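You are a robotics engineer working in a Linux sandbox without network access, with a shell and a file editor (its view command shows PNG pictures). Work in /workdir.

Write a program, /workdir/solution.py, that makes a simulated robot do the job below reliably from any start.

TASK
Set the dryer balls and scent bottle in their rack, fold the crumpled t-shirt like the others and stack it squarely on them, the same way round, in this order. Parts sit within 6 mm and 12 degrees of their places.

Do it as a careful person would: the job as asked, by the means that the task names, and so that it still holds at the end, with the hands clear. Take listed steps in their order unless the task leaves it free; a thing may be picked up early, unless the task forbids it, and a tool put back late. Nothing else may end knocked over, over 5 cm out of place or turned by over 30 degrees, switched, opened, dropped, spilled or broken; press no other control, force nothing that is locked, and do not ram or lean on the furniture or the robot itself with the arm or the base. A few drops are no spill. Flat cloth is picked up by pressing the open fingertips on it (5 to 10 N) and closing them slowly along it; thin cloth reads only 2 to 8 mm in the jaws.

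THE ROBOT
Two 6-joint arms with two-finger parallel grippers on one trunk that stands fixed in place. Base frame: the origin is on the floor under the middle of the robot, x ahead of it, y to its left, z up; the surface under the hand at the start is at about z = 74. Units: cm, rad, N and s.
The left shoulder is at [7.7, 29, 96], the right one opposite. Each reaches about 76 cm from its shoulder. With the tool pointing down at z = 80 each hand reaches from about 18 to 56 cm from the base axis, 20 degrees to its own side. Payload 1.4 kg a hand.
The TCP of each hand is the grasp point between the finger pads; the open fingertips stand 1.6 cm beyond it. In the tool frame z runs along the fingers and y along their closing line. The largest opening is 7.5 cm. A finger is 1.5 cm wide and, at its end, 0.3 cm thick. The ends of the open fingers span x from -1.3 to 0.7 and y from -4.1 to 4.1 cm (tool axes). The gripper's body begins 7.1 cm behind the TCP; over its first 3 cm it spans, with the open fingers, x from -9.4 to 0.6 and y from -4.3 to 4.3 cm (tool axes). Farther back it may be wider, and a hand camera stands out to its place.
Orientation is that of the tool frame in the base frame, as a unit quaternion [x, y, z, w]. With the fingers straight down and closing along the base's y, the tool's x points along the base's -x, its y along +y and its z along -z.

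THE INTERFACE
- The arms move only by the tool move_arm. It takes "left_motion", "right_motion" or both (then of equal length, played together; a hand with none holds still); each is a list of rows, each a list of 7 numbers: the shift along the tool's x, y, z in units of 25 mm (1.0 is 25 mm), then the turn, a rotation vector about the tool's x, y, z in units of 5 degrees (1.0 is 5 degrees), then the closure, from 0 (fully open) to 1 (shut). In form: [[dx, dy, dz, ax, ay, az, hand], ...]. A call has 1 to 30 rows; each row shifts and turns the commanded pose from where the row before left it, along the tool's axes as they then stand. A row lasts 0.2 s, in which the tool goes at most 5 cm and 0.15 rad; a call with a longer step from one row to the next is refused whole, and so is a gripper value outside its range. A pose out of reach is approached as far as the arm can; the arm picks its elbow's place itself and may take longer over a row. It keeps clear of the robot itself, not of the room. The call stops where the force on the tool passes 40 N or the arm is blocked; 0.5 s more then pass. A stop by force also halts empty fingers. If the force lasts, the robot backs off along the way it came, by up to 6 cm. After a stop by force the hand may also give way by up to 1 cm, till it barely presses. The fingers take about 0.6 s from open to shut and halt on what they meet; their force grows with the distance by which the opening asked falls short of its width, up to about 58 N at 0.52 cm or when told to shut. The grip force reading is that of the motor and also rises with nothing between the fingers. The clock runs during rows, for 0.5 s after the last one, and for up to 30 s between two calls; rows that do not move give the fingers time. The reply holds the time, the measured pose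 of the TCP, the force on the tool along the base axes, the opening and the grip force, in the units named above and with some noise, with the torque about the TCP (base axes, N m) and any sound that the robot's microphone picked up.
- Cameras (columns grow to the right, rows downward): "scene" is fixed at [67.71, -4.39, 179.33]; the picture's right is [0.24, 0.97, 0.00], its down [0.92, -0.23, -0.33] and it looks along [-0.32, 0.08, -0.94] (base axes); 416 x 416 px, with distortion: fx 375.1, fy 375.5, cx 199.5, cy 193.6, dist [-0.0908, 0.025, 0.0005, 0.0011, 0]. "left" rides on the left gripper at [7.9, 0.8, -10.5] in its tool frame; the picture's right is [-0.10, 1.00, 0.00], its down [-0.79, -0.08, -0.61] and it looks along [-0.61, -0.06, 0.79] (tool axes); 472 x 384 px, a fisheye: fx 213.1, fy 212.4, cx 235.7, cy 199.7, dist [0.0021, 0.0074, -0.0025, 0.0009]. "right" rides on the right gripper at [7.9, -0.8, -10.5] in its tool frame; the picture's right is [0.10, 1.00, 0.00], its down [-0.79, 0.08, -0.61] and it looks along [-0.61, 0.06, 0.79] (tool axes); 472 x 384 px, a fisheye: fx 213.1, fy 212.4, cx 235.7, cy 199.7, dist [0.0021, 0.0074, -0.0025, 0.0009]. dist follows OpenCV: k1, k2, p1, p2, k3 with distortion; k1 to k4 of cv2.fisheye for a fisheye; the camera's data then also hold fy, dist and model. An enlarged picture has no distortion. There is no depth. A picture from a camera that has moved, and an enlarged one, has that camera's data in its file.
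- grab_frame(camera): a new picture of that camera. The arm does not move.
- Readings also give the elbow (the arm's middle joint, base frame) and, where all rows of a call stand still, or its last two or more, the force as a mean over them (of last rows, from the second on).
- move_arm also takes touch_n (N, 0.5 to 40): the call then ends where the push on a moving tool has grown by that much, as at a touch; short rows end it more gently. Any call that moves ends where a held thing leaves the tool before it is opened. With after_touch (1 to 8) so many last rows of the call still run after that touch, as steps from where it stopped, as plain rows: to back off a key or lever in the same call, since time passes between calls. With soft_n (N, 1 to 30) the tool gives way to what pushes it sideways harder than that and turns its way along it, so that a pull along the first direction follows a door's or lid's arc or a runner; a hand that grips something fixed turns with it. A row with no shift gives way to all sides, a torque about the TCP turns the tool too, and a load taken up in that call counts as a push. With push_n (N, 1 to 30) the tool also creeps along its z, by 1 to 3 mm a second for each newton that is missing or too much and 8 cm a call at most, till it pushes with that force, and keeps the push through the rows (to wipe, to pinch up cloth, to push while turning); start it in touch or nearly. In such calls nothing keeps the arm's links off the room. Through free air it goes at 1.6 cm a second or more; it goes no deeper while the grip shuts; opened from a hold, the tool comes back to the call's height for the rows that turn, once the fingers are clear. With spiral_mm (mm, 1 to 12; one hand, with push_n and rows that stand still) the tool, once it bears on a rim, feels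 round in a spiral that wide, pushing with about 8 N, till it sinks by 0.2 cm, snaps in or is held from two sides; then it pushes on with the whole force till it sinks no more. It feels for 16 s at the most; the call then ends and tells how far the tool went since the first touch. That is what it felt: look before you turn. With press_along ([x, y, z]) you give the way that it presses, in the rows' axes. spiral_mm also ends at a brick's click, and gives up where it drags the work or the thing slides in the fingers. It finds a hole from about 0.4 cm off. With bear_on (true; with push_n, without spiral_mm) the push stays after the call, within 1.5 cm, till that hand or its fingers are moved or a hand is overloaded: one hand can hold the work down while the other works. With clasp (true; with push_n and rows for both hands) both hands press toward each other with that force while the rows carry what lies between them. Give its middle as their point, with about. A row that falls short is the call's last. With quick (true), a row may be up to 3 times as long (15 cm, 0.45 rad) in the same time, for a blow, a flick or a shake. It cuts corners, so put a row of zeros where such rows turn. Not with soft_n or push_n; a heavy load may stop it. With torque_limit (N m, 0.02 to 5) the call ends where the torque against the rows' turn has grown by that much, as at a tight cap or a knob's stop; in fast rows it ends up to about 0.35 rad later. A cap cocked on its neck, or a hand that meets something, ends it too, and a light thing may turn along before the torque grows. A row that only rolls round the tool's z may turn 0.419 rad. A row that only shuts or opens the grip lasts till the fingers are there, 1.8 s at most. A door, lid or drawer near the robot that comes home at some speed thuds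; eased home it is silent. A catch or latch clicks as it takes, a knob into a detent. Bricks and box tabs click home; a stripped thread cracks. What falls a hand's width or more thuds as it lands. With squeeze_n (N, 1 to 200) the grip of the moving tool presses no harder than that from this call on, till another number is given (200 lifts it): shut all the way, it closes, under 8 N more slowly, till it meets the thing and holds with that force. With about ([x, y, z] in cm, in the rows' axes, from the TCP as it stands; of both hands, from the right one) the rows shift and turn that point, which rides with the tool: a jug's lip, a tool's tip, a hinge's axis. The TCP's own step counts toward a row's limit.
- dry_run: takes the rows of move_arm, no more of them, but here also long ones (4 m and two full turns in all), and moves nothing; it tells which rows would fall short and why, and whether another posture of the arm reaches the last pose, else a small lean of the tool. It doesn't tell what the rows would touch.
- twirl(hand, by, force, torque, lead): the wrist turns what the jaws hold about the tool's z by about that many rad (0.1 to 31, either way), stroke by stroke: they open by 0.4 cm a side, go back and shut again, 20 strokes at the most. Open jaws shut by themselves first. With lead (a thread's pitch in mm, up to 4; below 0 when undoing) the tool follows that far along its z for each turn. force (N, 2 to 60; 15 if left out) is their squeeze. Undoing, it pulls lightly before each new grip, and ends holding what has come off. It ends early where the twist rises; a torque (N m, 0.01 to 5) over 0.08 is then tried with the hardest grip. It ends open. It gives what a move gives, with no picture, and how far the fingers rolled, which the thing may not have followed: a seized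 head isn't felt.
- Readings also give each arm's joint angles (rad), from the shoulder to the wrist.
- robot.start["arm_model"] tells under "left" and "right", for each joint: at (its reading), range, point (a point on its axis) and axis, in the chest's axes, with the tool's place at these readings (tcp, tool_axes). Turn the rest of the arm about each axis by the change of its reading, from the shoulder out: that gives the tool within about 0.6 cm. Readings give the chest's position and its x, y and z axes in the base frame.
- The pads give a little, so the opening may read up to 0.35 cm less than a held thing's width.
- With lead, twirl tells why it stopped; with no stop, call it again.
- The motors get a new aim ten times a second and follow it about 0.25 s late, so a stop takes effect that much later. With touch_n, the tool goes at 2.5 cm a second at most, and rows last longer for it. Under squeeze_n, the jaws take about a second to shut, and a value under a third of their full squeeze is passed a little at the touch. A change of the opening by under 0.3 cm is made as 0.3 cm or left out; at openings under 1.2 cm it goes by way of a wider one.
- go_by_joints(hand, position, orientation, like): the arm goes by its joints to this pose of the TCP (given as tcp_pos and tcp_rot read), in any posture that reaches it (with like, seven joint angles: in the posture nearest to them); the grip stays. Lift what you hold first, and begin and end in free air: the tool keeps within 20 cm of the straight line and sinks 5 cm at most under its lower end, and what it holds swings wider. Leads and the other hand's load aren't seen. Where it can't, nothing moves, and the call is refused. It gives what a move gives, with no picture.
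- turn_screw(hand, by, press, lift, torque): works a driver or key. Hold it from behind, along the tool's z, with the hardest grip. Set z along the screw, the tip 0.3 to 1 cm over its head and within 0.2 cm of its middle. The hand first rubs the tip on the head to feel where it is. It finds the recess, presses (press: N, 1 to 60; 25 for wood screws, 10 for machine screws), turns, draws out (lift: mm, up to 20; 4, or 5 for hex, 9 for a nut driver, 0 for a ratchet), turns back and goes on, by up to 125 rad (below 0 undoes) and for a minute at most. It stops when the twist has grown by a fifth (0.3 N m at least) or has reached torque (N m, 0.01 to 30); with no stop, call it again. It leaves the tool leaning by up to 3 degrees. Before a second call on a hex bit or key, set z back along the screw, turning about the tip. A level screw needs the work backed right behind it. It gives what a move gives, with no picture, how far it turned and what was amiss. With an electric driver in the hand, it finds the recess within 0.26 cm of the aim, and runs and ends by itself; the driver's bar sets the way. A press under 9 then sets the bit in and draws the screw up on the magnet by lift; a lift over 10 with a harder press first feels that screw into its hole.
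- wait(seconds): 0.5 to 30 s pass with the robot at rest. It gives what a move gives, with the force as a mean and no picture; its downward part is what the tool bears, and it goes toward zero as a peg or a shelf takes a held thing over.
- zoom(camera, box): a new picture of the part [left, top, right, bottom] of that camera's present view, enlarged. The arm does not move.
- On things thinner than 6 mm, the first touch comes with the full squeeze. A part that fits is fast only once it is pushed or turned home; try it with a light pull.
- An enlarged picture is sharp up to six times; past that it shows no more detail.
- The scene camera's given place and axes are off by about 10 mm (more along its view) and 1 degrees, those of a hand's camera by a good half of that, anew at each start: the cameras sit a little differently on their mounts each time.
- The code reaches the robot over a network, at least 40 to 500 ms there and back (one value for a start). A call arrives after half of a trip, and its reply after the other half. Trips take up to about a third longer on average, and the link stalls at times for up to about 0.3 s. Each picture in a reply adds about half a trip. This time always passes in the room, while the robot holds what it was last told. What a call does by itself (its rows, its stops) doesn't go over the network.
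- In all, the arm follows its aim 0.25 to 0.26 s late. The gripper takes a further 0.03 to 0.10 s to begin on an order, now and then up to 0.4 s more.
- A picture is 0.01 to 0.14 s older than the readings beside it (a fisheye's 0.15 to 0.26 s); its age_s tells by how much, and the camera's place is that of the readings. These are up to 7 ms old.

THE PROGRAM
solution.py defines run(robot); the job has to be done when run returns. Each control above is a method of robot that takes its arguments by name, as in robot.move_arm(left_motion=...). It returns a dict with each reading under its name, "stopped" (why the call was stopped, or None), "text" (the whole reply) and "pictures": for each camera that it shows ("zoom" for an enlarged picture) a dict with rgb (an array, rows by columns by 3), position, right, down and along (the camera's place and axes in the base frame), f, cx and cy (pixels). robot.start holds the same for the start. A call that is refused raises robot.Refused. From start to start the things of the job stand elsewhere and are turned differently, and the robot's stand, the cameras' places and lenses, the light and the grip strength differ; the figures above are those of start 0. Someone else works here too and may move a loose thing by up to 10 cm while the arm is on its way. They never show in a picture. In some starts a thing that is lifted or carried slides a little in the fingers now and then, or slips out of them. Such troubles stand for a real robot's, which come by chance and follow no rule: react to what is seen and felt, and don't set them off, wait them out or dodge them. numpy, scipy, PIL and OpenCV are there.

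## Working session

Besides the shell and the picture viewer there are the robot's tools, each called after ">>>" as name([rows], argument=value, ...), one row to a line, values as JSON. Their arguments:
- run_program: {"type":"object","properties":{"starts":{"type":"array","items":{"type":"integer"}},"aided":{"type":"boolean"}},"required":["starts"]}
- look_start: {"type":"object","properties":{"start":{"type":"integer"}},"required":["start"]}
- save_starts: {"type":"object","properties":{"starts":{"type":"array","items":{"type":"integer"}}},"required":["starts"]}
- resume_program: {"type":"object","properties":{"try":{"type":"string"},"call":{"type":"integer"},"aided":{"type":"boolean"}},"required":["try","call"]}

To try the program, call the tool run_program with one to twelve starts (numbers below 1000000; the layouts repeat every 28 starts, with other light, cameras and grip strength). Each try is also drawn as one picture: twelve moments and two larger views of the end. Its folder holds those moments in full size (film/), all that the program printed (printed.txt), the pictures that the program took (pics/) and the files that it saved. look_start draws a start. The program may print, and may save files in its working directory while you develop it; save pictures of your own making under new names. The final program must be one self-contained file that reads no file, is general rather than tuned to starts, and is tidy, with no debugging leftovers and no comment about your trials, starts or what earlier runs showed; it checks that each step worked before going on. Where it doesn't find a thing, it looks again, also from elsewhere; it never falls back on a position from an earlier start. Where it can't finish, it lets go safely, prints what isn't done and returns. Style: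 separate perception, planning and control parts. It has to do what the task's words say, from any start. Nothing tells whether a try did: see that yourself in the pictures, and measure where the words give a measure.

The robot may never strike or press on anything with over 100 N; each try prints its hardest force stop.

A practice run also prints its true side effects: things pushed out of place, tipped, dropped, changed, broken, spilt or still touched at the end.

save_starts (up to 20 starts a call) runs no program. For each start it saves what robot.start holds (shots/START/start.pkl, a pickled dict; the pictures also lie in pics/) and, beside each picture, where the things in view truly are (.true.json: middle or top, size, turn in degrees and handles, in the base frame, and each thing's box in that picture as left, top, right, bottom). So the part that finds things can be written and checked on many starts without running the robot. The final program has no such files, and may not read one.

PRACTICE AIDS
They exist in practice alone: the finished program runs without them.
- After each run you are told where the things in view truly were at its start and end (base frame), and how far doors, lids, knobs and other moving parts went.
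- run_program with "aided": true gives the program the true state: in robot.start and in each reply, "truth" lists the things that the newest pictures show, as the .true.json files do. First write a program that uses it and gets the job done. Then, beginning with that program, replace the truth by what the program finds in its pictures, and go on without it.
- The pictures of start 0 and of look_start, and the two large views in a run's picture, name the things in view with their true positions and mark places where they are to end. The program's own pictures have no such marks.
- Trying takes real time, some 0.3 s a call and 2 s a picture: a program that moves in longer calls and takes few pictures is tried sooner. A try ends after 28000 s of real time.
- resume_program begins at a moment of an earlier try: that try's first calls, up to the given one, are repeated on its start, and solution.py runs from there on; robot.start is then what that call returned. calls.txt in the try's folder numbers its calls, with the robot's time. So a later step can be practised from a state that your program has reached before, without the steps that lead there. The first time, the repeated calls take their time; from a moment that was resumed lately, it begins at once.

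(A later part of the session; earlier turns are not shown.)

```bash
cd /workdir; cat src/b_see_cloth.py src/d_plan.py
```

```text
def mirrored(half):
    """A symmetric line, from its half on the side of +y, which begins in the middle."""
    half = np.array(half, float)
    return np.vstack([half[:0:-1] * (1, -1), half])


def spaced(corners, step):
    """Points at even steps along the line through the corners, and the normals to their right."""
    run = np.append(0.0, np.cumsum(length(np.diff(corners, axis=0))))
    places = np.linspace(0.0, run[-1], int(run[-1] / step) + 1)
    points = np.column_stack([np.interp(places, run, values) for values in corners.T])
    ahead = np.gradient(points, axis=0)
    return points, ahead[:, ::-1] * (1, -1) / length(ahead)[:, None]


# The flat shirt's frame has its origin between the tips of the collar and heads toward the hem.
SHIRT_LENGTH, BODY_HALF = 42.5, 15.3
SHOULDER_LINE = mirrored([(1.3, 0.0), (0.9, 3.2), (0.0, 5.2), (1.1, 6.3), (2.3, 8.9), (4.6, 14.0)])
NECK_LINE = mirrored([(1.3, 0.0), (0.9, 3.2), (0.0, 5.2), (1.1, 6.3), (1.9, 8.0)])
SHIRT_OUTLINE = mirrored([(0.0, 0.0), (0.0, 5.2), (4.6, 14.0), (13.0, 23.0), (19.0, 20.0), (19.0, 16.0), (42.5, 15.3), (42.5, 0.0)])

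# A folded shirt's frame has its origin in the middle and heads toward the collar.
FOLDED_OUTLINE = mirrored([(10.2, 0.0), (10.5, 3.0), (11.3, 5.0), (10.1, 6.1), (9.0, 9.0), (0.0, 9.2), (-10.0, 8.6),
                           (-10.7, 5.0), (-11.0, 0.0)])
DUCK = np.array([-4.1, 0.0])
DUCK_OUTLINE = np.array([(-5.1, 0.0) + 3.35 * unit(a) for a in range(50, 311, 20)] +
                        [(-0.9, -0.2) + 2.1 * unit(a) for a in range(-45, 101, 29)])
CLOTH_Z = TABLE_Z + 0.4


def cleaned(likeness):
    return ndimage.binary_opening(cv2.GaussianBlur(np.float32(likeness), (0, 0), 0.8) > 0.5, np.ones((3, 3)))


def cloth_mask(plan):
    return cleaned(np.maximum(plan.teal(), plan.yellow()))


def depth_map(plan, mask):
    """How deep each cell lies within the mask, or outside it; an unseen cell takes after the nearest seen one."""
    mask = mask[tuple(ndimage.distance_transform_edt(~plan.seen, return_distances=False, return_indices=True))]
    depth = np.where(mask, ndimage.distance_transform_edt(mask) - 0.5, 0.5 - ndimage.distance_transform_edt(~mask))
    return cv2.GaussianBlur(np.float32(depth * plan.step), (0, 0), 0.8)


class Silhouette:
    """A piece of cloth as seen from above."""

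    def __init__(self, plan, mask):
        self.plan, self.mask, self.depths = plan, mask, depth_map(plan, mask)
        self.centre, self.area = plan.xy[mask].mean(axis=0), mask.sum() * plan.step ** 2
        contour = max(cv2.findContours(np.uint8(mask), cv2.RETR_EXTERNAL, cv2.CHAIN_APPROX_NONE)[0], key=len)
        self.rim = plan.place(contour[::2, 0, ::-1])
        self.rim += self.depth(self.rim)[:, None] * self.outward(self.rim)
        self.whole = (plan.read(ndimage.binary_erosion(plan.seen, iterations=3), self.rim) < 0.5).sum() < 6
        self.face_up = (plan.yellow() * mask).sum() * plan.step ** 2 > 4.0

    def depth(self, xy):
        return self.plan.read(self.depths, xy)

    def outward(self, xy, reach=1.2):
        ring = np.array([unit(a) for a in range(0, 360, 30)])
        way = -self.depth(np.asarray(xy)[..., None, :] + reach * ring) @ ring
        return way / np.maximum(length(way), 1e-6)[..., None]

    def nearest(self, xy):
        return self.rim[length(self.rim - xy).argmin()]

    def corners(self):
        """The places where the rim juts out."""
        jut = 0.5 - self.plan.ring_mean(self.mask, 0.0, 3.0)[0]
        return np.array(self.plan.peaks(jut * (self.mask & (self.depths < self.plan.step)), 0.09, 4.0))

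    def sides(self, frame, ahead):
        """Where the rim lies to the right and to the left of a frame's axis, so far along it."""
        local = frame.local(self.rim)
        miss = np.abs(local[:, 0] - ahead)
        across = local[miss < max(0.7, miss.min() + 0.1), 1]
        return np.array([across.min(), across.max()])

    def end(self, frame, across):
        """How far the cloth reaches along a frame's axis, so far to the left of it."""
        return self.sides(Frame(frame.origin, frame.heading + 90), across)[0] * -1


def find_shirt(view, centre, half, pile):
    """The silhouette of the largest piece of cloth beside the pile, or None."""
    plan = Plan(view, centre, half, CLOTH_Z, 0.25)
    rays = at(plan.xy, CLOTH_Z) - view.position
    from_pile = np.min([pile.distance(view.position + rays * (z - view.position[2]) / rays[..., 2:], PILE_SIZE)
                        for z in (TABLE_Z, PILE_Z)], axis=0)
    for gap in (-99.0, 0.5, 1.5, 3.0):
        labels, count = ndimage.label(cloth_mask(plan) & plan.seen & (from_pile > gap))
        areas = np.bincount(labels[from_pile > 3.0], minlength=count + 1)[1:] * plan.step ** 2
        if count == 0 or areas.max() < 80.0:
            return None
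        mask = ndimage.binary_fill_holes(labels == 1 + areas.argmax())
        if (mask & (from_pile < max(gap, -3.0) + 0.5)).sum() * plan.step ** 2 < 6.0:
            break
    return Silhouette(plan, mask)


def snap_frame(shirt, frame, points):
    """The frame near a guess that brings a model's points onto the rim, and by how much they miss it."""
    def misses(change):
        return shirt.depth(Frame(frame.origin + change[:2], frame.heading + change[2]).world(points))

    fit = least_squares(misses, np.zeros(3), loss="soft_l1", f_scale=0.3, x_scale=(1, 1, 4), diff_step=None)
    return Frame(frame.origin + fit.x[:2], frame.heading + fit.x[2]), np.abs(fit.fun)


def find_collar(shirt):
    """The shirt's frame, told by the collar and the shoulders, and their mean misfit."""
    line = spaced(SHOULDER_LINE, 0.6)[0]
    weights = np.where(np.abs(line[:, 1]) < 7.0, 2.5, 1.0)
    chest = np.moveaxis(np.mgrid[6:13:3, -6:7:3], 0, -1).reshape(-1, 2)
    nape, guesses = SHOULDER_LINE[len(SHOULDER_LINE) // 2], []
    for heading in range(0, 360, 4):
        turned = Frame((0, 0), heading)
        misses = np.minimum(np.abs(shirt.depth(shirt.rim[:, None] + turned.world(line - nape))), 1.5)
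        bare = (shirt.depth(shirt.rim[:, None] + turned.world(chest - nape)) < 0).mean(axis=1)
        costs = np.average(misses, axis=1, weights=weights) + bare
        guesses.append((costs.min(), Frame(shirt.rim[costs.argmin()] - turned.world(nape), heading)))
    fits = [snap_frame(shirt, frame, line) for _, frame in sorted(guesses, key=first)[:6]]
    return min(((frame, np.average(np.minimum(misses, 1.5), weights=weights)) for frame, misses in fits), key=last)


def find_body(shirt):
    """The frame of a shirt that lies roughly open, told by its whole outline, and the mean misfit. Its ends may be tucked in."""
    fits = []
    for heading, tucked in itertools.product(range(0, 360, 15), (0.0, 4.0)):
        end = SHIRT_LENGTH - tucked
        line = np.vstack([spaced(SHOULDER_LINE, 1.0)[0], spaced(mirrored([(end, 0.0), (end, BODY_HALF), (21.0, BODY_HALF)]), 1.5)[0]])
        frame, misses = snap_frame(shirt, Frame(shirt.centre - end / 2 * unit(heading), heading), line)
        sleeves = shirt.depth(frame.world([(12.0, -BODY_HALF - 2.0), (12.0, BODY_HALF + 2.0)]))
        fits.append((frame, np.minimum(misses, 3.0).mean() + 0.02 * tucked - 0.1 * np.clip(sleeves, -2.0, 0.0).sum()))
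    return min(fits, key=last)


def body_frame(shirt, collar):
    """The shirt's frame, its axis set through the middle of the body."""
    stations = np.arange(25.0, 38.0, 3.0)
    middles = [shirt.sides(collar, ahead).mean() for ahead in stations]
    slope, start = np.polyfit(np.append(stations, [0.0] * 3), np.append(middles, [0.0] * 3), 1)
    return Frame(collar.world((0.0, start)), collar.heading + math.degrees(math.atan(slope)))


def lies_flat(shirt, frame, leeway):
    """Whether the body lies spread out, with both corners of the hem."""
    hem = np.array([shirt.end(frame, across) for across in (-12.5, -6.0, 0.0, 6.0, 12.5)])
    sides = np.abs([shirt.sides(frame, ahead) for ahead in (25.0, 30.0, 35.0, hem.min() - 2.0)])
    log('   flat? hem', hem, 'sides', sides.ravel(), 'area %.0f' % shirt.area)  #D
    return np.abs(hem - SHIRT_LENGTH).max() < 3.0 * leeway and np.abs(sides - BODY_HALF).max() < 2.5 * leeway


def follow_neck(shirt, frame):
    """The frame of a shirt whose neck may have shifted a little, while its hem has stayed."""
    neck, misses = snap_frame(shirt, frame, spaced(NECK_LINE, 0.6)[0])
    if misses.mean() > 0.45 or length(neck.origin - frame.origin) > 4.0:
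        return frame
    return Frame(neck.origin, angle_of(frame.world((SHIRT_LENGTH - 3.0, 0.0)) - neck.origin))


def find_crease(view, frame, stations, side):
    """The points (in the frame) where the cloth ends on one side, at those stations along the axis that are in view."""
    plan = Plan(view, frame.world((np.mean(stations), 11.0 * side)), np.ptp(stations) / 2 + 9.0, CLOTH_Z, 0.2)
    depths, clear, points = depth_map(plan, cloth_mask(plan)), ndimage.binary_erosion(plan.seen, iterations=3), []
    for ahead in stations:
        line = np.array([(ahead, side * across) for across in np.arange(16.0, 5.0, -0.05)])
        edge = (plan.read(depths, frame.world(line)) > 0).argmax()
        if edge > 0 and plan.read(clear, frame.world(line[edge])) > 0.5:
            points.append(line[edge])
    return np.reshape(points, (-1, 2))


def register(view, points, normals, pivot, spread, bulk=0.0):
    """Fits a rim of teal cloth to the picture, by a shift and a turn (rad) about the pivot of the given spread.

    Cloth that stands up by bulk may hide the rim on its far side. Gives where the pivot truly is, the turn
    as a matrix, and the share of the visible rim that fits."""
    level = points[:, 2].mean()
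    plan = Plan(view, points[:, :2].mean(axis=0), np.ptp(points[:, :2], axis=0) / 2 + 9.0, level, 0.2)
    depths, clear = depth_map(plan, cleaned(plan.teal())), ndimage.binary_erosion(plan.seen, iterations=2)
    rays = points - view.position
    slopes = (rays[:, :2] * normals).sum(axis=1) / -rays[:, 2]
    doubt = 0.2 + 0.35 * np.abs(slopes) + bulk * np.maximum(slopes, 0.0) + 0.012 * length(points - pivot)

    def traces(change):
        rays = pivot + change[:3] + (points - pivot) @ turn_about(change[3:]).T - view.position
        return (view.position + rays * (level - view.position[2]) / np.minimum(rays[:, 2:], -0.5))[:, :2]

    def misses(change, seen):
        return np.append(plan.read(depths, traces(change * spread)) * seen / doubt, 1.5 * change)

    def cost(change):
        places = traces(change * spread)
        miss = np.minimum(np.abs(plan.read(depths, places)) / (doubt + 0.4), 2.0)
        return np.where(plan.read(clear, places) > 0.5, miss, 0.8).mean() + 0.02 * change @ change

    change = min((np.array([x, y, 0, 0, 0, 0]) for x, y in itertools.product(np.linspace(-2.4, 2.4, 13), repeat=2)), key=cost)
    for softness in (2.0, 1.0, 1.0):
        seen = plan.read(clear, traces(change * spread)) > 0.5
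        fit = least_squares(misses, change, args=(seen,), loss="cauchy", f_scale=softness, diff_step=None)
        change = fit.x
    share = (np.abs(fit.fun[:-6]) < 1.5)[seen].sum() / max(seen.sum(), 15)
    return pivot + (change * spread)[:3], turn_about((change * spread)[3:]), share


def find_duck(view, centre, half, z):
    """The frame of the folded shirt whose top lies at the height z, told by its print and its outline, and the match."""
    plan = Plan(view, centre, np.add(half, 14.0), z, 0.4)
    teal, yellow = (np.where(plan.seen, values, 0.5) for values in (plan.teal(), plan.yellow()))
    rim, outward = spaced(FOLDED_OUTLINE, 2.0)
    terms = ((teal, rim - 2.0 * outward, 1.0), (teal, rim + 3.5 * outward, -1.0), (yellow, [(-6.5, 0), (-4, 0), (-0.8, 0)], 0.5))
    ducks = plan.peaks(plan.ring_mean(yellow, 0.0, 2.0)[0] * plan.ring_mean(teal, 5.0, 6.0)[0] * plan.seen, 0.35, 8.0)[:4]
    frames = [Frame(duck - Frame((0, 0), heading).world(DUCK + (back, 0)), heading)
              for duck in ducks for heading in range(0, 360, 4) for back in (-1.0, 0.5)]
    fits = [(frame, sum(weight * plan.read(values, frame.world(spots)).mean() for values, spots, weight in terms) / 1.5)
            for frame in frames]
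    return max(fits, key=last, default=(None, 0.0))


def fit_pile(view, pile, spot, spread):
    """Where the view shows a spot on the pile's top, the turn that levels the view, and the match."""
    rim, outward = spaced(FOLDED_OUTLINE, 1.0)
    rim, outward = pile.world(rim), outward @ pile.axes
    faces_camera = ((view.position[:2] - rim) * outward).sum(axis=1) > 0
    duck = pile.world(DUCK_OUTLINE)
    points = np.vstack([at(rim, np.where(faces_camera, TABLE_Z + 0.6, PILE_Z - 0.6)), at(duck, PILE_Z)])
    inward = pile.world(DUCK) - duck
    return register(view, points, np.vstack([outward, 0.1 * inward]), at(pile.world(spot), PILE_Z), spread)


# ----------------------------------------------------------------------------------------------
# Planning
# ----------------------------------------------------------------------------------------------

SAFE_Z = 87.5
EXTRA_LEANS = sorted(range(-56, 104, 2), key=abs)
MOST_TILT = 50
TILTS = sorted(range(-40, MOST_TILT, 4), key=abs)
BALL_HOLD = np.array([-0.3, 0.0, 0.3])
BOTTLE_HOLD, BOTTLE_WAIST, BOTTLE_SLANTS = np.array([-0.3, 0.0, 0.0]), 4.0, (14, 8)
FINGER_POINTS = np.array([(-1.1, 1.4), (0.5, 1.4), (0.4, -0.5), (-2.6, -0.5), (0.4, -2.5), (-2.0, -2.5), (-4.5, -2.5),
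                          (0.4, -5.0), (-3.2, -5.0), (-7.0, -5.0)])

Grip = namedtuple("Grip", "score pose tilt")


def shifted(pose, shift):
    return Pose(pose.pos + shift, pose.rot)


def raised(pose, height):
    return shifted(pose, (0.0, 0.0, height))


def solve(hand, point, hold, margin=0.06):
    """The pose that brings the tool's point hold to a place, with as little lean as the arm needs, or None."""
    heading = bearing(hand, point)
    for extra in EXTRA_LEANS:
        rot = attitude(heading, extra * unit(heading))
        pose = Pose(point - rot @ hold, rot)
        if reachable(hand, pose, margin):
            return pose
    return None


def easings(leans, turns, dodges):
    """Ways to make a pose easier, the mildest first: strain, more lean outward, less roll, and a step ahead."""
    return sorted((abs(lean) + 1.5 * turn + 12.0 * abs(dodge), lean, turn, dodge)
                  for lean, turn, dodge in itertools.product(leans, turns, dodges))


def eased(hand, point, yaw, lean, hold, ways):
    """The strains and the poses that bring the tool's point hold to a place, eased in these ways."""
    heading = bearing(hand, point)
    out, rolled = unit(heading), math.copysign(1.0, wrap(yaw - heading))
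    for strain, extra, turn, dodge in ways:
        rot = attitude(yaw - rolled * turn, lean + extra * out)
        yield strain, Pose(point + (dodge, 0.0, 0.0) - rot @ hold, rot)


FINE_EASINGS = easings(EXTRA_LEANS, range(0, 25, 3), (0.0, 1.0, 2.5, 4.5))


def blend(hand, start, end, shares, polar=False, margin=0.03):
    """Poses between two poses, turning the way that the wrist can; with polar, on an arc round the arm's axis."""
    (yaw, lean), (end_yaw, end_lean) = yaw_and_lean(start.rot), yaw_and_lean(end.rot)
    heading, end_heading = bearing(hand, start.pos), bearing(hand, end.pos)
    turn = wrap(end_heading - heading) + wrap(end_yaw - end_heading) - wrap(yaw - heading)
    poses = []
    for share in shares:
        point = start.pos + share * (end.pos - start.pos)
        if polar:
            out = (1 - share) * stretch(hand, start.pos) + share * stretch(hand, end.pos)
            point[:2] = arm_base(hand) + out * unit(heading + share * wrap(end_heading - heading))
        ways = eased(hand, point, yaw + share * turn, lean + share * (end_lean - lean), np.zeros(3), FINE_EASINGS)
        poses.append(next((pose for _, pose in ways if reachable(hand, pose, margin)), None))
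        if poses[-1] is None:
            raise Trouble(f"the {hand} arm cannot reach {np.round(point)}")
    return poses


def rows_between(poses):
    """The shifts and turns of move_arm that lead through the poses."""
    return np.array([np.append((b.pos - a.pos) @ a.rot / 2.5, Rotation.from_matrix(a.rot.T @ b.rot).as_rotvec(degrees=True) / 5)
                     for a, b in zip(poses, poses[1:])])


def weave(starts, paths, step, margin=0.03):
    """For each hand its pose at every row; the hands pass the poses of their paths together."""
    tracks = {hand: [starts[hand]] for hand in paths}
    for ends in zip(*paths.values()):
        count = 1
        while True:
            shares = np.arange(1, count + 1) / count
            legs = {hand: blend(hand, tracks[hand][-1], end, shares, margin=margin) for hand, end in zip(paths, ends)}
            rows = np.vstack([rows_between(tracks[hand][-1:] + leg) for hand, leg in legs.items()])
            excess = max(length(rows[:, :3]).max() * 2.5 / step, length(rows[:, 3:]).max() * 5 / 8.2)
            if excess <= 1:
                break
            count = max(count + 1, int(count * min(excess, 2.0 if count > 1 else 60.0)))
            if count > 90 and margin > -0.02:
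                return weave(starts, paths, step, margin - 0.03)
            if count > 90:
                raise Trouble("no smooth way for the arm")
        for hand, leg in legs.items():
            tracks[hand] += leg
    return tracks


def route(hand, start, end, height=SAFE_Z):
    """A path that rises clear of the things on the table, swings round the arm's axis and comes down."""
    above_start, above_end = (raised(pose, max(0.0, height - pose.pos[2])) for pose in (start, end))
    return [above_start] + blend(hand, above_start, above_end, (0.25, 0.5, 0.75, 1.0), polar=True) + [end]


def park_pose(hand):
    return Pose(np.array([20.0, 57.0 * SIDE[hand], 96.0]), attitude(60.0 * SIDE[hand]))


def lookout(hand, point, distance=15.0):
    """A pose from which the hand's camera has a free view round a point."""
    for extra in range(0, 30, 3):
        pose = solve(hand, np.array(point), (3.0, 0.0, distance + extra), 0.1)
        if pose is not None and pose.pos[2] > SAFE_Z - 1:
            return pose
    out = unit(bearing(hand, point))
    return Pose(at(arm_base(hand) + 50 * out, 98.0), attitude(bearing(hand, point), 36 * out))


def posts(places, top, radius):
    """Upright obstacles with round tops, as rows of x, y, the height of the top's centre and the radius."""
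    places = np.reshape(places, (-1, 2))
    return np.column_stack([places, np.full(len(places), top - radius), np.full(len(places), radius)])


def clearance(pose, opening, obstacles):
    """The least gap between the hand and the obstacles or, but for the fingers, the table."""
    fingers = np.vstack([np.insert(FINGER_POINTS, 1, side * (opening / 2 + 0.25), axis=1) for side in (-1, 1)])
    body, body_radii = (values[1:] for values in hand_balls(pose))
    points = np.vstack([pose.pos + fingers @ pose.rot.T, body])
    radii = np.append(np.full(len(fingers), 0.3), body_radii + 0.5)
    gaps = np.hypot(length(points[:, None, :2] - obstacles[:, :2]), np.maximum(points[:, 2:] - obstacles[:, 2], 0))
    return min((gaps - radii[:, None] - obstacles[:, 3]).min(initial=9.0), (body[:, 2] - body_radii).min() - TABLE_Z)


def grip_poses(hand, point, hold, yaws, tilts, rise=7.0):
    """For each yaw, the pose with the first of these tilts about the closing line that the arm reaches with ease."""
    out = at(unit(bearing(hand, point)), 0.0)
    for yaw in yaws:
        for tilt in tilts:
            rot = attitude(yaw, tilt * unit(yaw))
            pose = Pose(point - rot @ hold, rot)
            if all(reachable(hand, shifted(pose, s)) for s in (out - (0, 0, 1), -out, (0, 0, rise))):
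                yield pose, yaw, tilt
                break


def best_grip(hand, point, hold, opening, obstacles, tilts=TILTS, failed=()):
    """The grip at a point that keeps best clear of the obstacles and of failed poses, with little tilt and roll, or None."""
    heading, grips = bearing(hand, point), []
    for pose, yaw, tilt in grip_poses(hand, point, hold, heading + np.arange(-100, 101, 10), tilts):
        alike = sum(length(pose.pos - other.pos) < 3.0 and np.trace(pose.rot.T @ other.rot) > 2.7 for other in failed)
        ease = -0.02 * abs(tilt) - 0.003 * abs(yaw - heading) - 0.6 * alike - 0.2 * max(0.0, 4.5 - body_gap(pose))
        grips.append(Grip(min(clearance(pose, opening, obstacles), 1.6) + ease, pose, tilt))
    return max(grips, key=first, default=None)


def bottle_grips(hand, source, target, obstacles, failed, slants=(0,)):
    """The score and the grips that take the upright bottle from one foot point to another, or None.

    It arrives with one of the slants, rather the first, and the wrist should be able to set it upright there."""
    pairs = []
    for tilt in TILTS:
        take = best_grip(hand, source + BOTTLE_WAIST * UP, BOTTLE_HOLD, 6.0, obstacles, [tilt], failed)
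        for slant in slants * bool(take):
            put = tilt + slant <= MOST_TILT and best_grip(hand, target + BOTTLE_WAIST * UP, BOTTLE_HOLD, 4.0, obstacles, [tilt + slant], failed)
            if put:
                yaw = yaw_and_lean(put.pose.rot)[0]
                stiff = sum(not reachable(hand, Pose(put.pose.pos - UP, attitude(yaw, (tilt + more) * unit(yaw))), 0.03)
                            for more in range(0, slant, 4))
                pairs.append((min(take.score, put.score + 0.02 * slant) - 0.5 * stiff - 0.08 * (slants[0] - slant), take, put))
    return max(pairs, key=first, default=None)


def relay_spots(table, obstacles):
    """Free places on the table that both hands reach, the best first."""
    spots = np.moveaxis(np.mgrid[max(table.near + 7, 30):56:2, -20:21:2], 0, -1).reshape(-1, 2)
    room = (length(spots[:, None] - obstacles[:, :2]) - obstacles[:, 3]).min(axis=1)
    cost = np.maximum(np.maximum(stretch("left", spots), stretch("right", spots)), 44) - 4 * np.minimum(room, 8)
    return spots[np.argsort(cost)][:40]
```

```bash
cd /workdir; cat src/g_job.py
```

```text
# ----------------------------------------------------------------------------------------------
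# The job
# ----------------------------------------------------------------------------------------------

HOVER = 7.0
BALL_FORCE, BOTTLE_FORCE = 20.0, 50.0


class Workplace:
    """The robot, and what is known about the things on its table."""

    def __init__(self, robot):
        self.arms = Arms(robot)
        self.eyes = Eyes(robot, self.arms)
        self.table = self.rack = self.bottle = self.pile = None
        self.balls, self.filled, self.bottle_seated = [], np.zeros(len(SEATS), bool), False
        self.cloth, self.false_bottles, self.false_balls = np.zeros((0, 2)), [], []

    def window(self):
        """Middle and half size of the table's top."""
        near, far, right, left = self.table
        return np.array([near + far, right + left]) / 2, np.array([far - near, left - right]) / 2 + 2

    def views(self):
        """Views of the table: first from the scene camera, then from the hands, from one place after the other."""
        self.arms.park()
        yield self.eyes.scene()
        middle = min(self.window()[0][0], 50.0)
        for y in (25.0, 0.0, -25.0, -50.0):
            yield self.eyes.zoom(np.array([middle, y]), 32.0)
        for hand, sides in (("right", (-50.0, -15.0, -70.0)), ("left", (10.0, 40.0))):
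            for y in sides:
                self.arms.travel({hand: lookout(hand, (middle, y, TABLE_Z), 25.0)})
                yield self.eyes.hand(hand)
            self.arms.park()

    def find_table_and_rack(self):
        """Finds both, and tunes the scene camera to the left arm by a close look at the rack."""
        self.arms.park()
        self.table = find_table(self.eyes.scene())
        for view in self.views():
            rack, match = find_rack(view, *self.window(), range(0, 360, 3), 0.3)
            view = self.eyes.zoom(rack.origin, 20.0)
            rack, match = find_rack(view, rack.origin, 8.0, range(0, 360, 2))
            log('rack', rack.origin, rack.heading, match)  #D
            if match < 0.28:
                continue
            middle, turn, _ = fit_edges(view, rack_edges(view, rack, filled_seats(view, rack)), at(rack.origin, RACK_Z),
                                        (0.8, 0.8, 2.0, 0.01, 0.01, 0.03), 0.3)
            rack = Frame(rack.origin, rack.heading + angle_of(turn[:, 0]))
            self.arms.park(["right"])
            self.arms.travel({"left": lookout("left", at(rack.origin, RACK_Z))})
            view = self.eyes.hand("left")
            close, _ = find_rack(view, rack.origin, 6.0, rack.heading + np.arange(-8, 9, 2))
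            guesses = [Frame(origin, rack.heading) for origin in (close.origin, rack.origin)]
            seen, turn, match = max((fit_rack(view, guess, filled_seats(view, guess), (0.0, 0.0)) for guess in guesses), key=last)
            way = (seen - view.tool.pos) @ turn
            log('rack close', view.tool.pos + way, '%.2f' % match, 'scene', middle, tr('rack', view.tool.pos + way))  #D
            if match > 0.5:
                self.rack = Frame(view.tool.pos + way, rack.heading)
                self.eyes.offset += at(self.rack.origin, RACK_Z) - middle
                self.arms.park()
                self.table = find_table(self.eyes.scene())
                return
        raise Trouble("the rack was not found")

    def look_at_rack(self):
        """Finds the rack anew, with the arms out of the way. Gives the view."""
        self.arms.park()
        view = self.eyes.zoom(self.rack.origin, 27.0)
        self.rack, _ = find_rack(view, self.rack.origin, 13.0, self.rack.heading + np.arange(-60, 61, 1.5))
        self.filled = filled_seats(view, self.rack)
        return view

    def look_for_balls(self):
        self.balls = []
        for view in self.views():
            if not self.balls:
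                plan = Plan(view, *self.window(), TABLE_Z + 2, 0.5)
                self.cloth = plan.xy[::3, ::3][cloth_mask(plan)[::3, ::3]] if not view.fisheye else self.cloth
            known = [*at(np.reshape(self.balls, (-1, 2)), BALL_Z), *at(self.rack.world(SEATS[self.filled]), SEATED_BALL_Z)]
            self.balls += [ball for ball in find_balls(view, self.table, *self.window())
                           if all(view.miss(at(ball, BALL_Z), other) > (4.5 if view.fisheye else 3.3) for other in known)
                           and sum(length(ball - other) < 2.0 for other in self.false_balls) < 3]
            if len(self.balls) + self.filled.sum() >= len(SEATS):
                return

    def look_for_bottle(self):
        def free(xy):
            clear = on_table(self.table, xy, -1.0) & (xy[..., 1] < self.table.left - 2) & (self.rack.distance(xy, RACK_SIZE) > 0.5)
            for ball in self.balls:
                clear &= length(xy - ball) > 3.0
            return clear

        self.bottle = None
        for view in self.views():
            found = []
            for foot, _ in find_bottle(view, *self.window(), free):
                close = view if view.fisheye else self.eyes.zoom(foot, 8.0)
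                for place, likeness in find_bottle(close, foot, 3.0, free)[:1]:
                    doubt = 0.25 * sum(length(place - other) < 2.0 for other in self.false_bottles)
                    found.append((likeness + last(fit_bottle(close, place, 0.25)) - doubt, place))
            log('bottle candidates', [(round(m, 2), p[:2].round().tolist()) for m, p in sorted(found, key=first)[::-1][:2]])  #D
            if found and max(found, key=first)[0] > 0.95:
                self.bottle = max(found, key=first)[1]
                return

    def look_at_pile(self, distance=20.0):
        """Finds the pile from above, in the readings of the right arm. Gives whether it is there."""
        self.arms.park(["left"])
        self.arms.travel({"right": lookout("right", at(self.pile.origin, PILE_Z), distance)})
        view = self.eyes.hand("right")
        pile, likeness = find_duck(view, self.pile.origin, 14.0, PILE_Z)
        if likeness < 0.6:
            return False
        for _ in range(2):
            middle, turn, match = fit_pile(view, pile, (0.0, 0.0), (1.5, 1.5, 1.0, 0.07, 0.07, 0.1))
            pile = Frame(middle, pile.heading + angle_of(turn[:, 0]))
        self.pile = Frame(view.tool.pos + (middle - view.tool.pos) @ turn, pile.heading)
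        log('pile', self.pile.origin, '%.1f match %.2f %.2f' % (self.pile.heading, likeness, match), tp(self.pile))  #D
        return match > 0.7

    def find_pile(self):
        for view in self.views():
            middle, half = self.window()
            self.pile, likeness = find_duck(view, middle - (0.0, 15.0), half + (0.0, 15.0), PILE_Z)
            if likeness > 0.7 and self.look_at_pile():
                return
        raise Trouble("the pile of folded shirts was not found")

    def look_at_shirt(self):
        """The shirt's silhouette, with the arms out of the way."""
        best = None
        for view in self.views():
            shirt = find_shirt(view, *self.window(), self.pile)
            if shirt and not view.fisheye:
                reach = length(shirt.rim - shirt.centre).max() + 3.0
                shirt = find_shirt(self.eyes.zoom(shirt.centre, reach), shirt.centre, reach + 3.0, self.pile)
            if shirt and shirt.whole:
                return shirt
            best = max(best, shirt, key=lambda found: found.area if found else 0.0)
        if best is None:
            raise Trouble("the shirt was not found")
        return best

    def obstacles(self, but=None):
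        """All that stands on the table, but for the thing at one place."""
        top = np.moveaxis(np.mgrid[-5.6:5.7:1.6, -11.2:11.3:1.6], 0, -1)
        things = [posts(self.balls, BALL_Z + BALL_RADIUS, BALL_RADIUS),
                  posts(self.rack.world(SEATS[self.filled]), SEATED_BALL_Z + BALL_RADIUS, BALL_RADIUS)]
        if self.bottle is not None:
            things.append(posts(self.bottle[:2], self.bottle[2] + BOTTLE_HEIGHT + 0.5, BOTTLE_RADIUS + 0.6))
        things = np.vstack(things)
        if but is not None:
            things = things[length(things[:, :2] - but[:2]) > 1.0]
        if self.pile is not None:
            things = np.vstack([things, posts(self.pile.world(spaced(FOLDED_OUTLINE, 1.6)[0] * 0.9), PILE_Z, 1.0)])
        return np.vstack([things, posts(self.rack.world(top), RACK_Z - 0.8, 1.0), posts(self.cloth, TABLE_Z + 3.5, 0.6)])


class Racking:
    """Sets the balls and the bottle in the rack."""

    def __init__(self, place):
        self.place, self.arms, self.eyes = place, place.arms, place.eyes
        self.tilts, self.residuals, self.failed = {}, [], []
        self.held_foot, self.held_up, self.bottle_on_rack = None, None, False

    def run(self):
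        """Gives what is left undone."""
        place, failures = self.place, {"ball": 0, "bottle": 0}
        for _ in range(14):
            place.look_at_rack()
            place.look_for_balls()
            if not self.bottle_on_rack and failures["bottle"] < 5:
                place.look_for_bottle()
            log('survey', np.array(place.table), 'balls', len(place.balls), place.filled * 1, place.bottle)  #D
            steps = [("ball", seat, SEATS[seat]) for seat in np.flatnonzero(~place.filled)] * (failures["ball"] < 9)
            steps += [("bottle", None, SOCKET)] * (place.bottle is not None and not place.bottle_seated and failures["bottle"] < 5)
            steps = [step for step in steps if place.balls or step[0] == "bottle"]
            if not steps:
                break
            steps.sort(key=lambda step: (failures[step[0]] // 2, step[0] == "ball", -stretch("left", place.rack.world(step[2]))))
            for kind, seat, _ in steps:
                try:
                    if kind == "bottle":
                        self.seat_bottle()
                    elif place.balls:
                        self.seat_ball(seat)
                except Trouble as trouble:
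                    print(f"Racking a {kind}: {trouble}.")
                    failures[kind] += 1
                    self.put_down_all()
                    break
        if self.residuals:
            self.eyes.offset[:2] += np.median(self.residuals, axis=0)
        empty = int((~place.filled).sum())
        place.balls = [ball for ball in place.balls if on_table(place.table, ball)][:empty]
        return [f"{empty} of the balls not in the rack"] * (empty > 0) + ["the bottle not in the rack"] * (not place.bottle_seated)

    def put_down_all(self):
        """Sets down whatever a hand still holds, on a free spot."""
        for hand in SIDE:
            if self.arms.closure[hand] == 1 and self.arms.opening(hand) > 1.0:
                self.set_aside(hand)
            elif self.arms.closure[hand] > 0:
                self.arms.shift({hand: (0, 0, max(0.0, SAFE_Z - self.arms.aim[hand].pos[2]))})
                self.arms.set_opening([hand], FULL_OPENING)

    def set_aside(self, hand):
        """Sets the held ball or bottle down where both hands reach it. Gives that spot."""
        obstacles, options = self.place.obstacles(), []
        for spot in relay_spots(self.place.table, obstacles)[::3]:
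            if self.arms.opening(hand) > 3.5:
                grip = best_grip(hand, at(spot, BALL_Z + 0.3), BALL_HOLD, 6.4, obstacles)
            else:
                grip = best_grip(hand, at(spot, TABLE_Z + BOTTLE_WAIST), BOTTLE_HOLD, 4.0, obstacles, [self.tilts[hand]])
            options += [(grip.score - 0.01 * len(options), grip.pose, spot)] if grip else []
        if not options:
            raise Trouble("there is no free spot on the table")
        _, pose, spot = max(options, key=first)
        self.set_down(hand, pose)
        return spot

    def set_down(self, hand, pose):
        self.arms.travel({hand: raised(pose, 3.0)})
        self.arms.settle({hand: pose.pos + (0, 0, 3.0)}, 0.6, 1)
        self.arms.shift({hand: (0, 0, -3.4 if self.arms.opening(hand) > 3.5 else -4.6)}, 1.0)
        self.let_go(hand)

    def let_go(self, hand):
        self.arms.set_opening([hand], self.arms.opening(hand) + 0.7)
        self.arms.set_opening([hand], min(self.arms.opening(hand) + 1.2, 6.4))
        self.arms.shift({hand: (0, 0, HOVER)})
        self.arms.closure[hand] = 0.0

    def check_hold(self, hand, width):
        if abs(self.arms.opening(hand) - width) > 0.6:
            raise Trouble(f"nothing is held: the {hand} hand reads {self.arms.opening(hand)} cm")

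    def sight_hole(self, hand, spot):
        """The hand's view, where it shows a hole of the rack, and the turn that levels it. Follows a rack that has moved."""
        for last_look in (False, True):
            view = self.eyes.hand(hand)
            free = view.screens
            view.screens = free + [(view.tool.pos, view.opening / 2 + 0.6)]
            hole, turn, match = fit_rack(view, self.place.rack, self.place.filled, spot)
            view.screens = free
            if match < .6: log('   rack match %.2f' % match)  #D
            if match > (0.4 if last_look else 0.5):
                return view, hole, turn
            if not last_look:
                pose, before = self.arms.aim[hand], self.place.rack.world(spot)
                self.place.look_at_rack()
                self.arms.travel({hand: shifted(raised(pose, 1.5), at(self.place.rack.world(spot) - before, 0.0))})
        raise Trouble("the rack is not seen from the hand")

    # The balls

    def choose_ball(self):
        """The hand and the ball that are easiest, the left hand being the one that reaches the rack."""
        options = []
        for hand, (index, ball) in itertools.product(SIDE, enumerate(self.place.balls)):
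            grip = best_grip(hand, at(ball, BALL_Z), BALL_HOLD, FULL_OPENING, self.place.obstacles(ball), failed=self.failed)
            if grip:
                doubt = sum(length(ball - other) < 2.0 for other in self.place.false_balls) + (not on_table(self.place.table, ball))
                options.append((grip.score - 0.55 * (hand == "right") - doubt, hand, index, grip))
        if not options:
            raise Trouble("no ball is in reach")
        return max(options, key=first)[1:]

    def take_ball(self, hand, index, grip):
        place, arms = self.place, self.arms
        expected, leeway = place.balls.pop(index), 3.3 + 1.2 * min(len(self.failed), 2)
        self.failed.append(grip.pose)
        arms.park([OTHER[hand]])
        arms.travel({hand: raised(grip.pose, HOVER)})
        view = self.eyes.hand(hand)
        near = [ball for ball in find_balls(view, place.table, expected, 7.0) if length(ball - expected) < leeway]
        centre, match = fit_ball(view, at(min(near, key=lambda ball: length(ball - expected), default=expected), BALL_Z))
        log('ball', hand, expected, 'tilt', grip.tilt, 'score %.1f' % grip.score, 'seen', centre - at(expected, BALL_Z), '%.2f' % match, len(near), tr('dryer', centre))  #D
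        seated = (length(place.rack.world(SEATS[place.filled]) - centre[:2]) < 2.2).any()
        if match < (0.28 if near else 0.6) or length(centre[:2] - expected) > leeway or seated:
            place.false_balls += [expected] * int(not near or seated)
            raise Trouble("the ball is not where it was")
        self.residuals.append(centre[:2] - expected)
        target = centre - arms.pose(hand).rot @ BALL_HOLD
        arms.shift({hand: target + 4.0 * UP - arms.pose(hand).pos})
        arms.settle({hand: target + 4.0 * UP}, 0.4, 2, (1, 1, 0))
        centre, match = fit_ball(self.eyes.hand(hand), centre)
        if match < .7 or length(centre - arms.pose(hand).rot @ BALL_HOLD - target) > .8: log('   again', centre - arms.pose(hand).rot @ BALL_HOLD - target, '%.2f' % match)  #D
        if match < 0.25:
            raise Trouble("the ball has gone")
        target = centre - arms.pose(hand).rot @ BALL_HOLD
        arms.settle({hand: target}, 0.45, 1, (1, 1, 0))
        arms.shift({hand: target - arms.pose(hand).pos}, 2.0)
        arms.settle({hand: target}, 0.6, 2, (0, 0, 1))
        arms.shut([hand], BALL_FORCE)
        self.check_hold(hand, 2 * BALL_RADIUS - 0.25)
        self.failed.pop()

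    def seat_ball(self, seat):
        place, arms = self.place, self.arms
        hand, index, grip = self.choose_ball()
        if hand == "right":
            self.take_ball(hand, index, grip)
            spot = self.set_aside(hand)
            place.balls.append(spot)
            hand, index = "left", -1
            grip = best_grip(hand, at(spot, BALL_Z), BALL_HOLD, FULL_OPENING, place.obstacles(spot))
        put = best_grip(hand, at(place.rack.world(SEATS[seat]), SEATED_BALL_Z + 0.3), BALL_HOLD, 6.4, place.obstacles())
        if put is None or grip is None:
            raise Trouble("the seat is out of reach")
        self.take_ball(hand, index, grip)
        arms.travel({hand: raised(put.pose, 5.5)})
        self.check_hold(hand, 2 * BALL_RADIUS - 0.25)
        view, hole, turn = self.sight_hole(hand, SEATS[seat])
        way = (hole - view.tool.pos - view.tool.rot @ BALL_HOLD) @ turn
        target = view.tool.pos + way + (SEATED_BALL_Z - RACK_Z + 0.3) * UP
        arms.shift({hand: target + (0, 0, 2.5) - arms.pose(hand).pos})
        arms.settle({hand: target}, 0.4, 2, (1, 1, 0))
        arms.shift({hand: target - arms.pose(hand).pos}, 1.5)
        if arms.load(hand) < 3.0:
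            arms.settle({hand: target + 0.4 * UP}, 0.6, 1, (0, 0, 1))
        log('   seat', seat, 'tilt', put.tilt, 'score %.1f' % put.score, 'err', arms.pose(hand).pos - target, 'vs plan', target - put.pose.pos)  #D
        self.check_hold(hand, 2 * BALL_RADIUS - 0.25)
        self.let_go(hand)
        place.filled[seat] = True

    # The bottle

    def take_bottle(self, hand, grip):
        place, arms = self.place, self.arms
        self.failed.append(grip.pose)
        arms.park([OTHER[hand]])
        arms.travel({hand: raised(grip.pose, HOVER)})
        view = self.eyes.hand(hand)
        guesses = [foot for foot, _ in find_bottle(view, place.bottle, 4.0)[:2]] + [place.bottle]
        foot, up, match = max((fit_bottle(view, guess, 0.7) for guess in guesses), key=last)
        log('bottle', hand, place.bottle, 'tilt', grip.tilt, 'score %.1f' % grip.score, 'seen', foot - place.bottle, '%.2f' % match, tr('bottle', foot))  #D
        if match < 0.65:
            place.false_bottles.append(place.bottle)
            self.bottle_on_rack = False
            raise Trouble("the bottle is not where it was")
        self.tilts[hand] = grip.tilt
        self.grasp_bottle(hand, foot, up, (4.5, 0.0))
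        self.failed.pop()

    def grasp_bottle(self, hand, foot, up, heights):
        """Comes down on the bottle by these heights over the grip, looking at it from each, and shuts."""
        arms = self.arms
        self.place.bottle, self.bottle_on_rack, arms.closure[hand] = None, False, 0.2
        for height in heights:
            target = foot + BOTTLE_WAIST * up + height * UP - arms.pose(hand).rot @ BOTTLE_HOLD
            arms.shift({hand: target - arms.pose(hand).pos}, 2.0)
            arms.settle({hand: target}, 0.35, 2)
            foot, up, match = fit_bottle(self.eyes.hand(hand), foot, 0.5, up)
            if match < .8: log('   again', foot + (0, 0, BOTTLE_WAIST + height) - arms.pose(hand).rot @ BOTTLE_HOLD - arms.pose(hand).pos, '%.2f' % match)  #D
            if match < 0.6:
                raise Trouble("the bottle has gone")
        tool = arms.pose(hand)
        arms.shut([hand], BOTTLE_FORCE)
        self.check_hold(hand, 2 * BOTTLE_RADIUS - 0.1)
        self.held_foot, self.held_up = (foot - tool.pos) @ tool.rot * (1, 0, 1), up @ tool.rot * (1, 0, 1)
        self.held_up /= length(self.held_up)

    def way_to_socket(self, in_air=False):
        """The true way from the held bottle's foot to the socket's mouth, and the bottle's axis; it may have slid."""
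        self.check_hold("left", 2 * BOTTLE_RADIUS - 0.1)
        view, hole, turn = self.sight_hole("left", SOCKET)
        tool = view.tool
        foot, up = tool.pos + tool.rot @ self.held_foot, tool.rot @ self.held_up
        fits = [fit_bottle(view, foot, spread, up, sway) for spread, sway in ((0.3, 0.04), (0.6, 0.15))]
        slid = last(fits[1]) > last(fits[0]) + 0.1
        if last(fits[int(slid)]) > 0.6:
            foot, up, _ = fits[int(slid)]
        log('   way', (hole - foot) @ turn, 'slid', (foot - view.tool.pos) @ view.tool.rot - self.held_foot, 'up', up @ turn, '%.2f %.2f' % (fits[0][2], fits[1][2]), tb())  #D
        if in_air and slid:
            self.held_foot, self.held_up = (foot - tool.pos) @ tool.rot, up @ tool.rot
        return (hole - foot) @ turn, up @ turn

    def camera_side(self):
        return -at(unit(yaw_and_lean(self.arms.aim["left"].rot)[0]), 0.0)

    def slanted(self, up, slant, most=22.0):
        """The hand's pose that turns the held bottle about its foot, till it leans to the camera by the angle slant."""
        aim, back = self.arms.aim["left"], self.camera_side()
        turn = turn_about(np.cross(UP, back) * math.radians(np.clip(slant - math.degrees(math.asin(up @ back)), -most, most)))
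        foot = aim.pos + aim.rot @ self.held_foot
        return Pose(foot + turn @ (aim.pos - foot), turn @ aim.rot)

    def right_bottle(self, up, slant):
        """Sets the bottle upright in its socket, pressing it down; it leans hardly more than by the slant it came with."""
        arms, back = self.arms, self.camera_side()
        slack = (arms.aim["left"].pos - arms.pose("left").pos) @ back
        pose = shifted(self.slanted(up, 0, slant + 3.0), -0.6 * slack * back - 0.8 * UP * (arms.load("left") < 8.0))
        log('   right', reachable("left", pose, 0.03), 'slack %.1f' % slack)  #D
        arms.move({"left": [pose]}, 1.0)

    def seat_bottle(self):
        """Takes the bottle to its socket, by way of a better spot on the table if the hand would have to lean much."""
        place, arms = self.place, self.arms
        socket, obstacles = at(place.rack.world(SOCKET), RACK_Z - SOCKET_DEPTH), place.obstacles(place.bottle)
        direct = bottle_grips("left", place.bottle, socket, obstacles, self.failed, BOTTLE_SLANTS)
        alone = best_grip("left", socket + BOTTLE_WAIST * UP, BOTTLE_HOLD, 4.0, obstacles, np.add(TILTS, BOTTLE_SLANTS[0]))
        if alone is None:
            raise Trouble("the bottle's socket is out of reach")
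        if direct is None or direct[0] < alone.score - 0.1:
            relays = []
            for spot in at(relay_spots(place.table, obstacles)[::5], TABLE_Z):
                onward = bottle_grips("left", spot, socket, obstacles, self.failed, BOTTLE_SLANTS)
                for hand in SIDE:
                    there = bottle_grips(hand, place.bottle, spot, obstacles, self.failed)
                    if there and onward:
                        relays.append((min(there[0], onward[0]), hand, there, onward, spot))
                if relays and max(relays, key=first)[0] > alone.score - 0.1:
                    break
            if relays and (direct is None or max(relays, key=first)[0] > direct[0] + 0.2):
                _, hand, (_, take, put), direct, spot = max(relays, key=first)
                self.take_bottle(hand, take)
                self.set_down(hand, put.pose)
                place.bottle = spot
        if direct is None:
            raise Trouble("the bottle is out of reach")
        _, take, put = direct
        slant = put.tilt - take.tilt
        self.take_bottle("left", take)
        arms.travel({"left": raised(put.pose, SOCKET_DEPTH + 4.0)})
        log('   socket tilt', put.tilt, slant, 'score %.1f' % put.score, 'foot', self.held_foot)  #D
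        self.insert_bottle(slant)
        for tries in range(4):
            self.let_go("left")
            foot, up = self.inspect_socket(0.7 + 0.2 * tries)
            if place.bottle_seated or not self.bottle_on_rack or tries == 3:
                break
            arms.move({"left": [Pose(arms.aim["left"].pos, put.pose.rot)]})
            self.grasp_bottle("left", foot, up, (4.5, 0.0))
            if tries == 1:
                self.insert_bottle(slant)
            else:
                self.right_bottle(self.way_to_socket()[1], slant)
        if not place.bottle_seated:
            raise Trouble("the bottle does not stand in its socket")

    def inspect_socket(self, leeway):
        """Tells from above whether the bottle stands right in its socket, wrong, or not there. Gives its foot and axis."""
        place = self.place
        view, hole, turn = self.sight_hole("left", SOCKET)
        fits = [fit_bottle(view, hole - depth * turn[:, 2], spread, turn[:, 2], sway)
                for depth, spread, sway in ((SOCKET_DEPTH, 0.15, 0.05), (0.8, 0.4, 0.2))]
        foot, up, match = fits[int(last(fits[1]) > last(fits[0]) + 0.12)]
        top = (foot + BOTTLE_HEIGHT * up - hole) @ turn
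        log('   socket: top', top, up @ turn, '%.2f %.2f' % (fits[0][2], fits[1][2]), tb())  #D
        self.bottle_on_rack = match > 0.55 and top[2] > 4.5
        place.bottle_seated = self.bottle_on_rack and length(top[:2]) < leeway and top[2] < BOTTLE_HEIGHT - 0.5
        place.bottle = at(place.rack.world(SOCKET), RACK_Z - SOCKET_DEPTH) if self.bottle_on_rack else None
        pose = self.arms.aim["left"]
        offset = cap_offset(place.look_at_rack(), place.rack, place.filled) if place.bottle_seated else None
        log('   cap offset', offset, tb())  #D
        if offset is None or length(offset) < 0.95:
            return foot, up
        place.bottle_seated = False
        self.arms.travel({"left": pose})
        view, hole, turn = self.sight_hole("left", SOCKET)
        up = at(offset, (CAP_FOOT + BOTTLE_HEIGHT) / 2)
        return fit_bottle(view, hole - SOCKET_DEPTH * turn[:, 2], 0.2, turn @ up / length(up))[:2]

    def insert_bottle(self, slant):
        """Dips the low edge of the slanted bottle into the socket and draws it down the wall, which centres it."""
        arms, back = self.arms, self.camera_side()
        for aside in (0.0, 0.0, 0.3, -0.3):
            arms.shift({"left": max(0.0, RACK_Z + BOTTLE_WAIST + 4.0 - arms.aim["left"].pos[2]) * UP})
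            way, up = self.way_to_socket(in_air=True)
            arms.move({"left": [shifted(self.slanted(up, slant), way + 2.6 * UP - 0.8 * back)]}, 1.5)
            mouth = self.way_to_socket(in_air=True)[0] + arms.pose("left").pos
            arms.settle({"left": mouth + 1.1 * UP - 0.5 * back + aside * np.cross(UP, back)}, 0.15, 4, (1, 1, 0.6))
            arms.shift({"left": (mouth[2] - 0.9 - arms.pose("left").pos[2]) * UP}, 0.5)
            touch = arms.pose("left").pos[2]
            log('   down', arms.pose("left").pos - mouth, arms.reading['left_ft_force'])  #D
            for _ in range(6):
                moved = arms.pose("left").pos - mouth
                if touch - arms.pose("left").pos[2] > 0.65 or moved[2] < -1.5 or moved @ back > 0.7:
                    break
                arms.shift({"left": 0.7 * back - 0.45 * UP * (arms.load("left") < 7.0)}, 0.35)
            log('   swept', _, arms.pose("left").pos - mouth, arms.reading['left_ft_force'])  #D
            way, up = self.way_to_socket()
            height = arms.pose("left").pos[2]
            if np.average((way[2], mouth[2] - height, touch - height + 0.3), weights=(1, 1, 2)) > 0.65:
                self.right_bottle(up, slant)
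                return
        arms.shift({"left": 5.0 * UP})
        raise Trouble("the bottle does not go into its socket")
```

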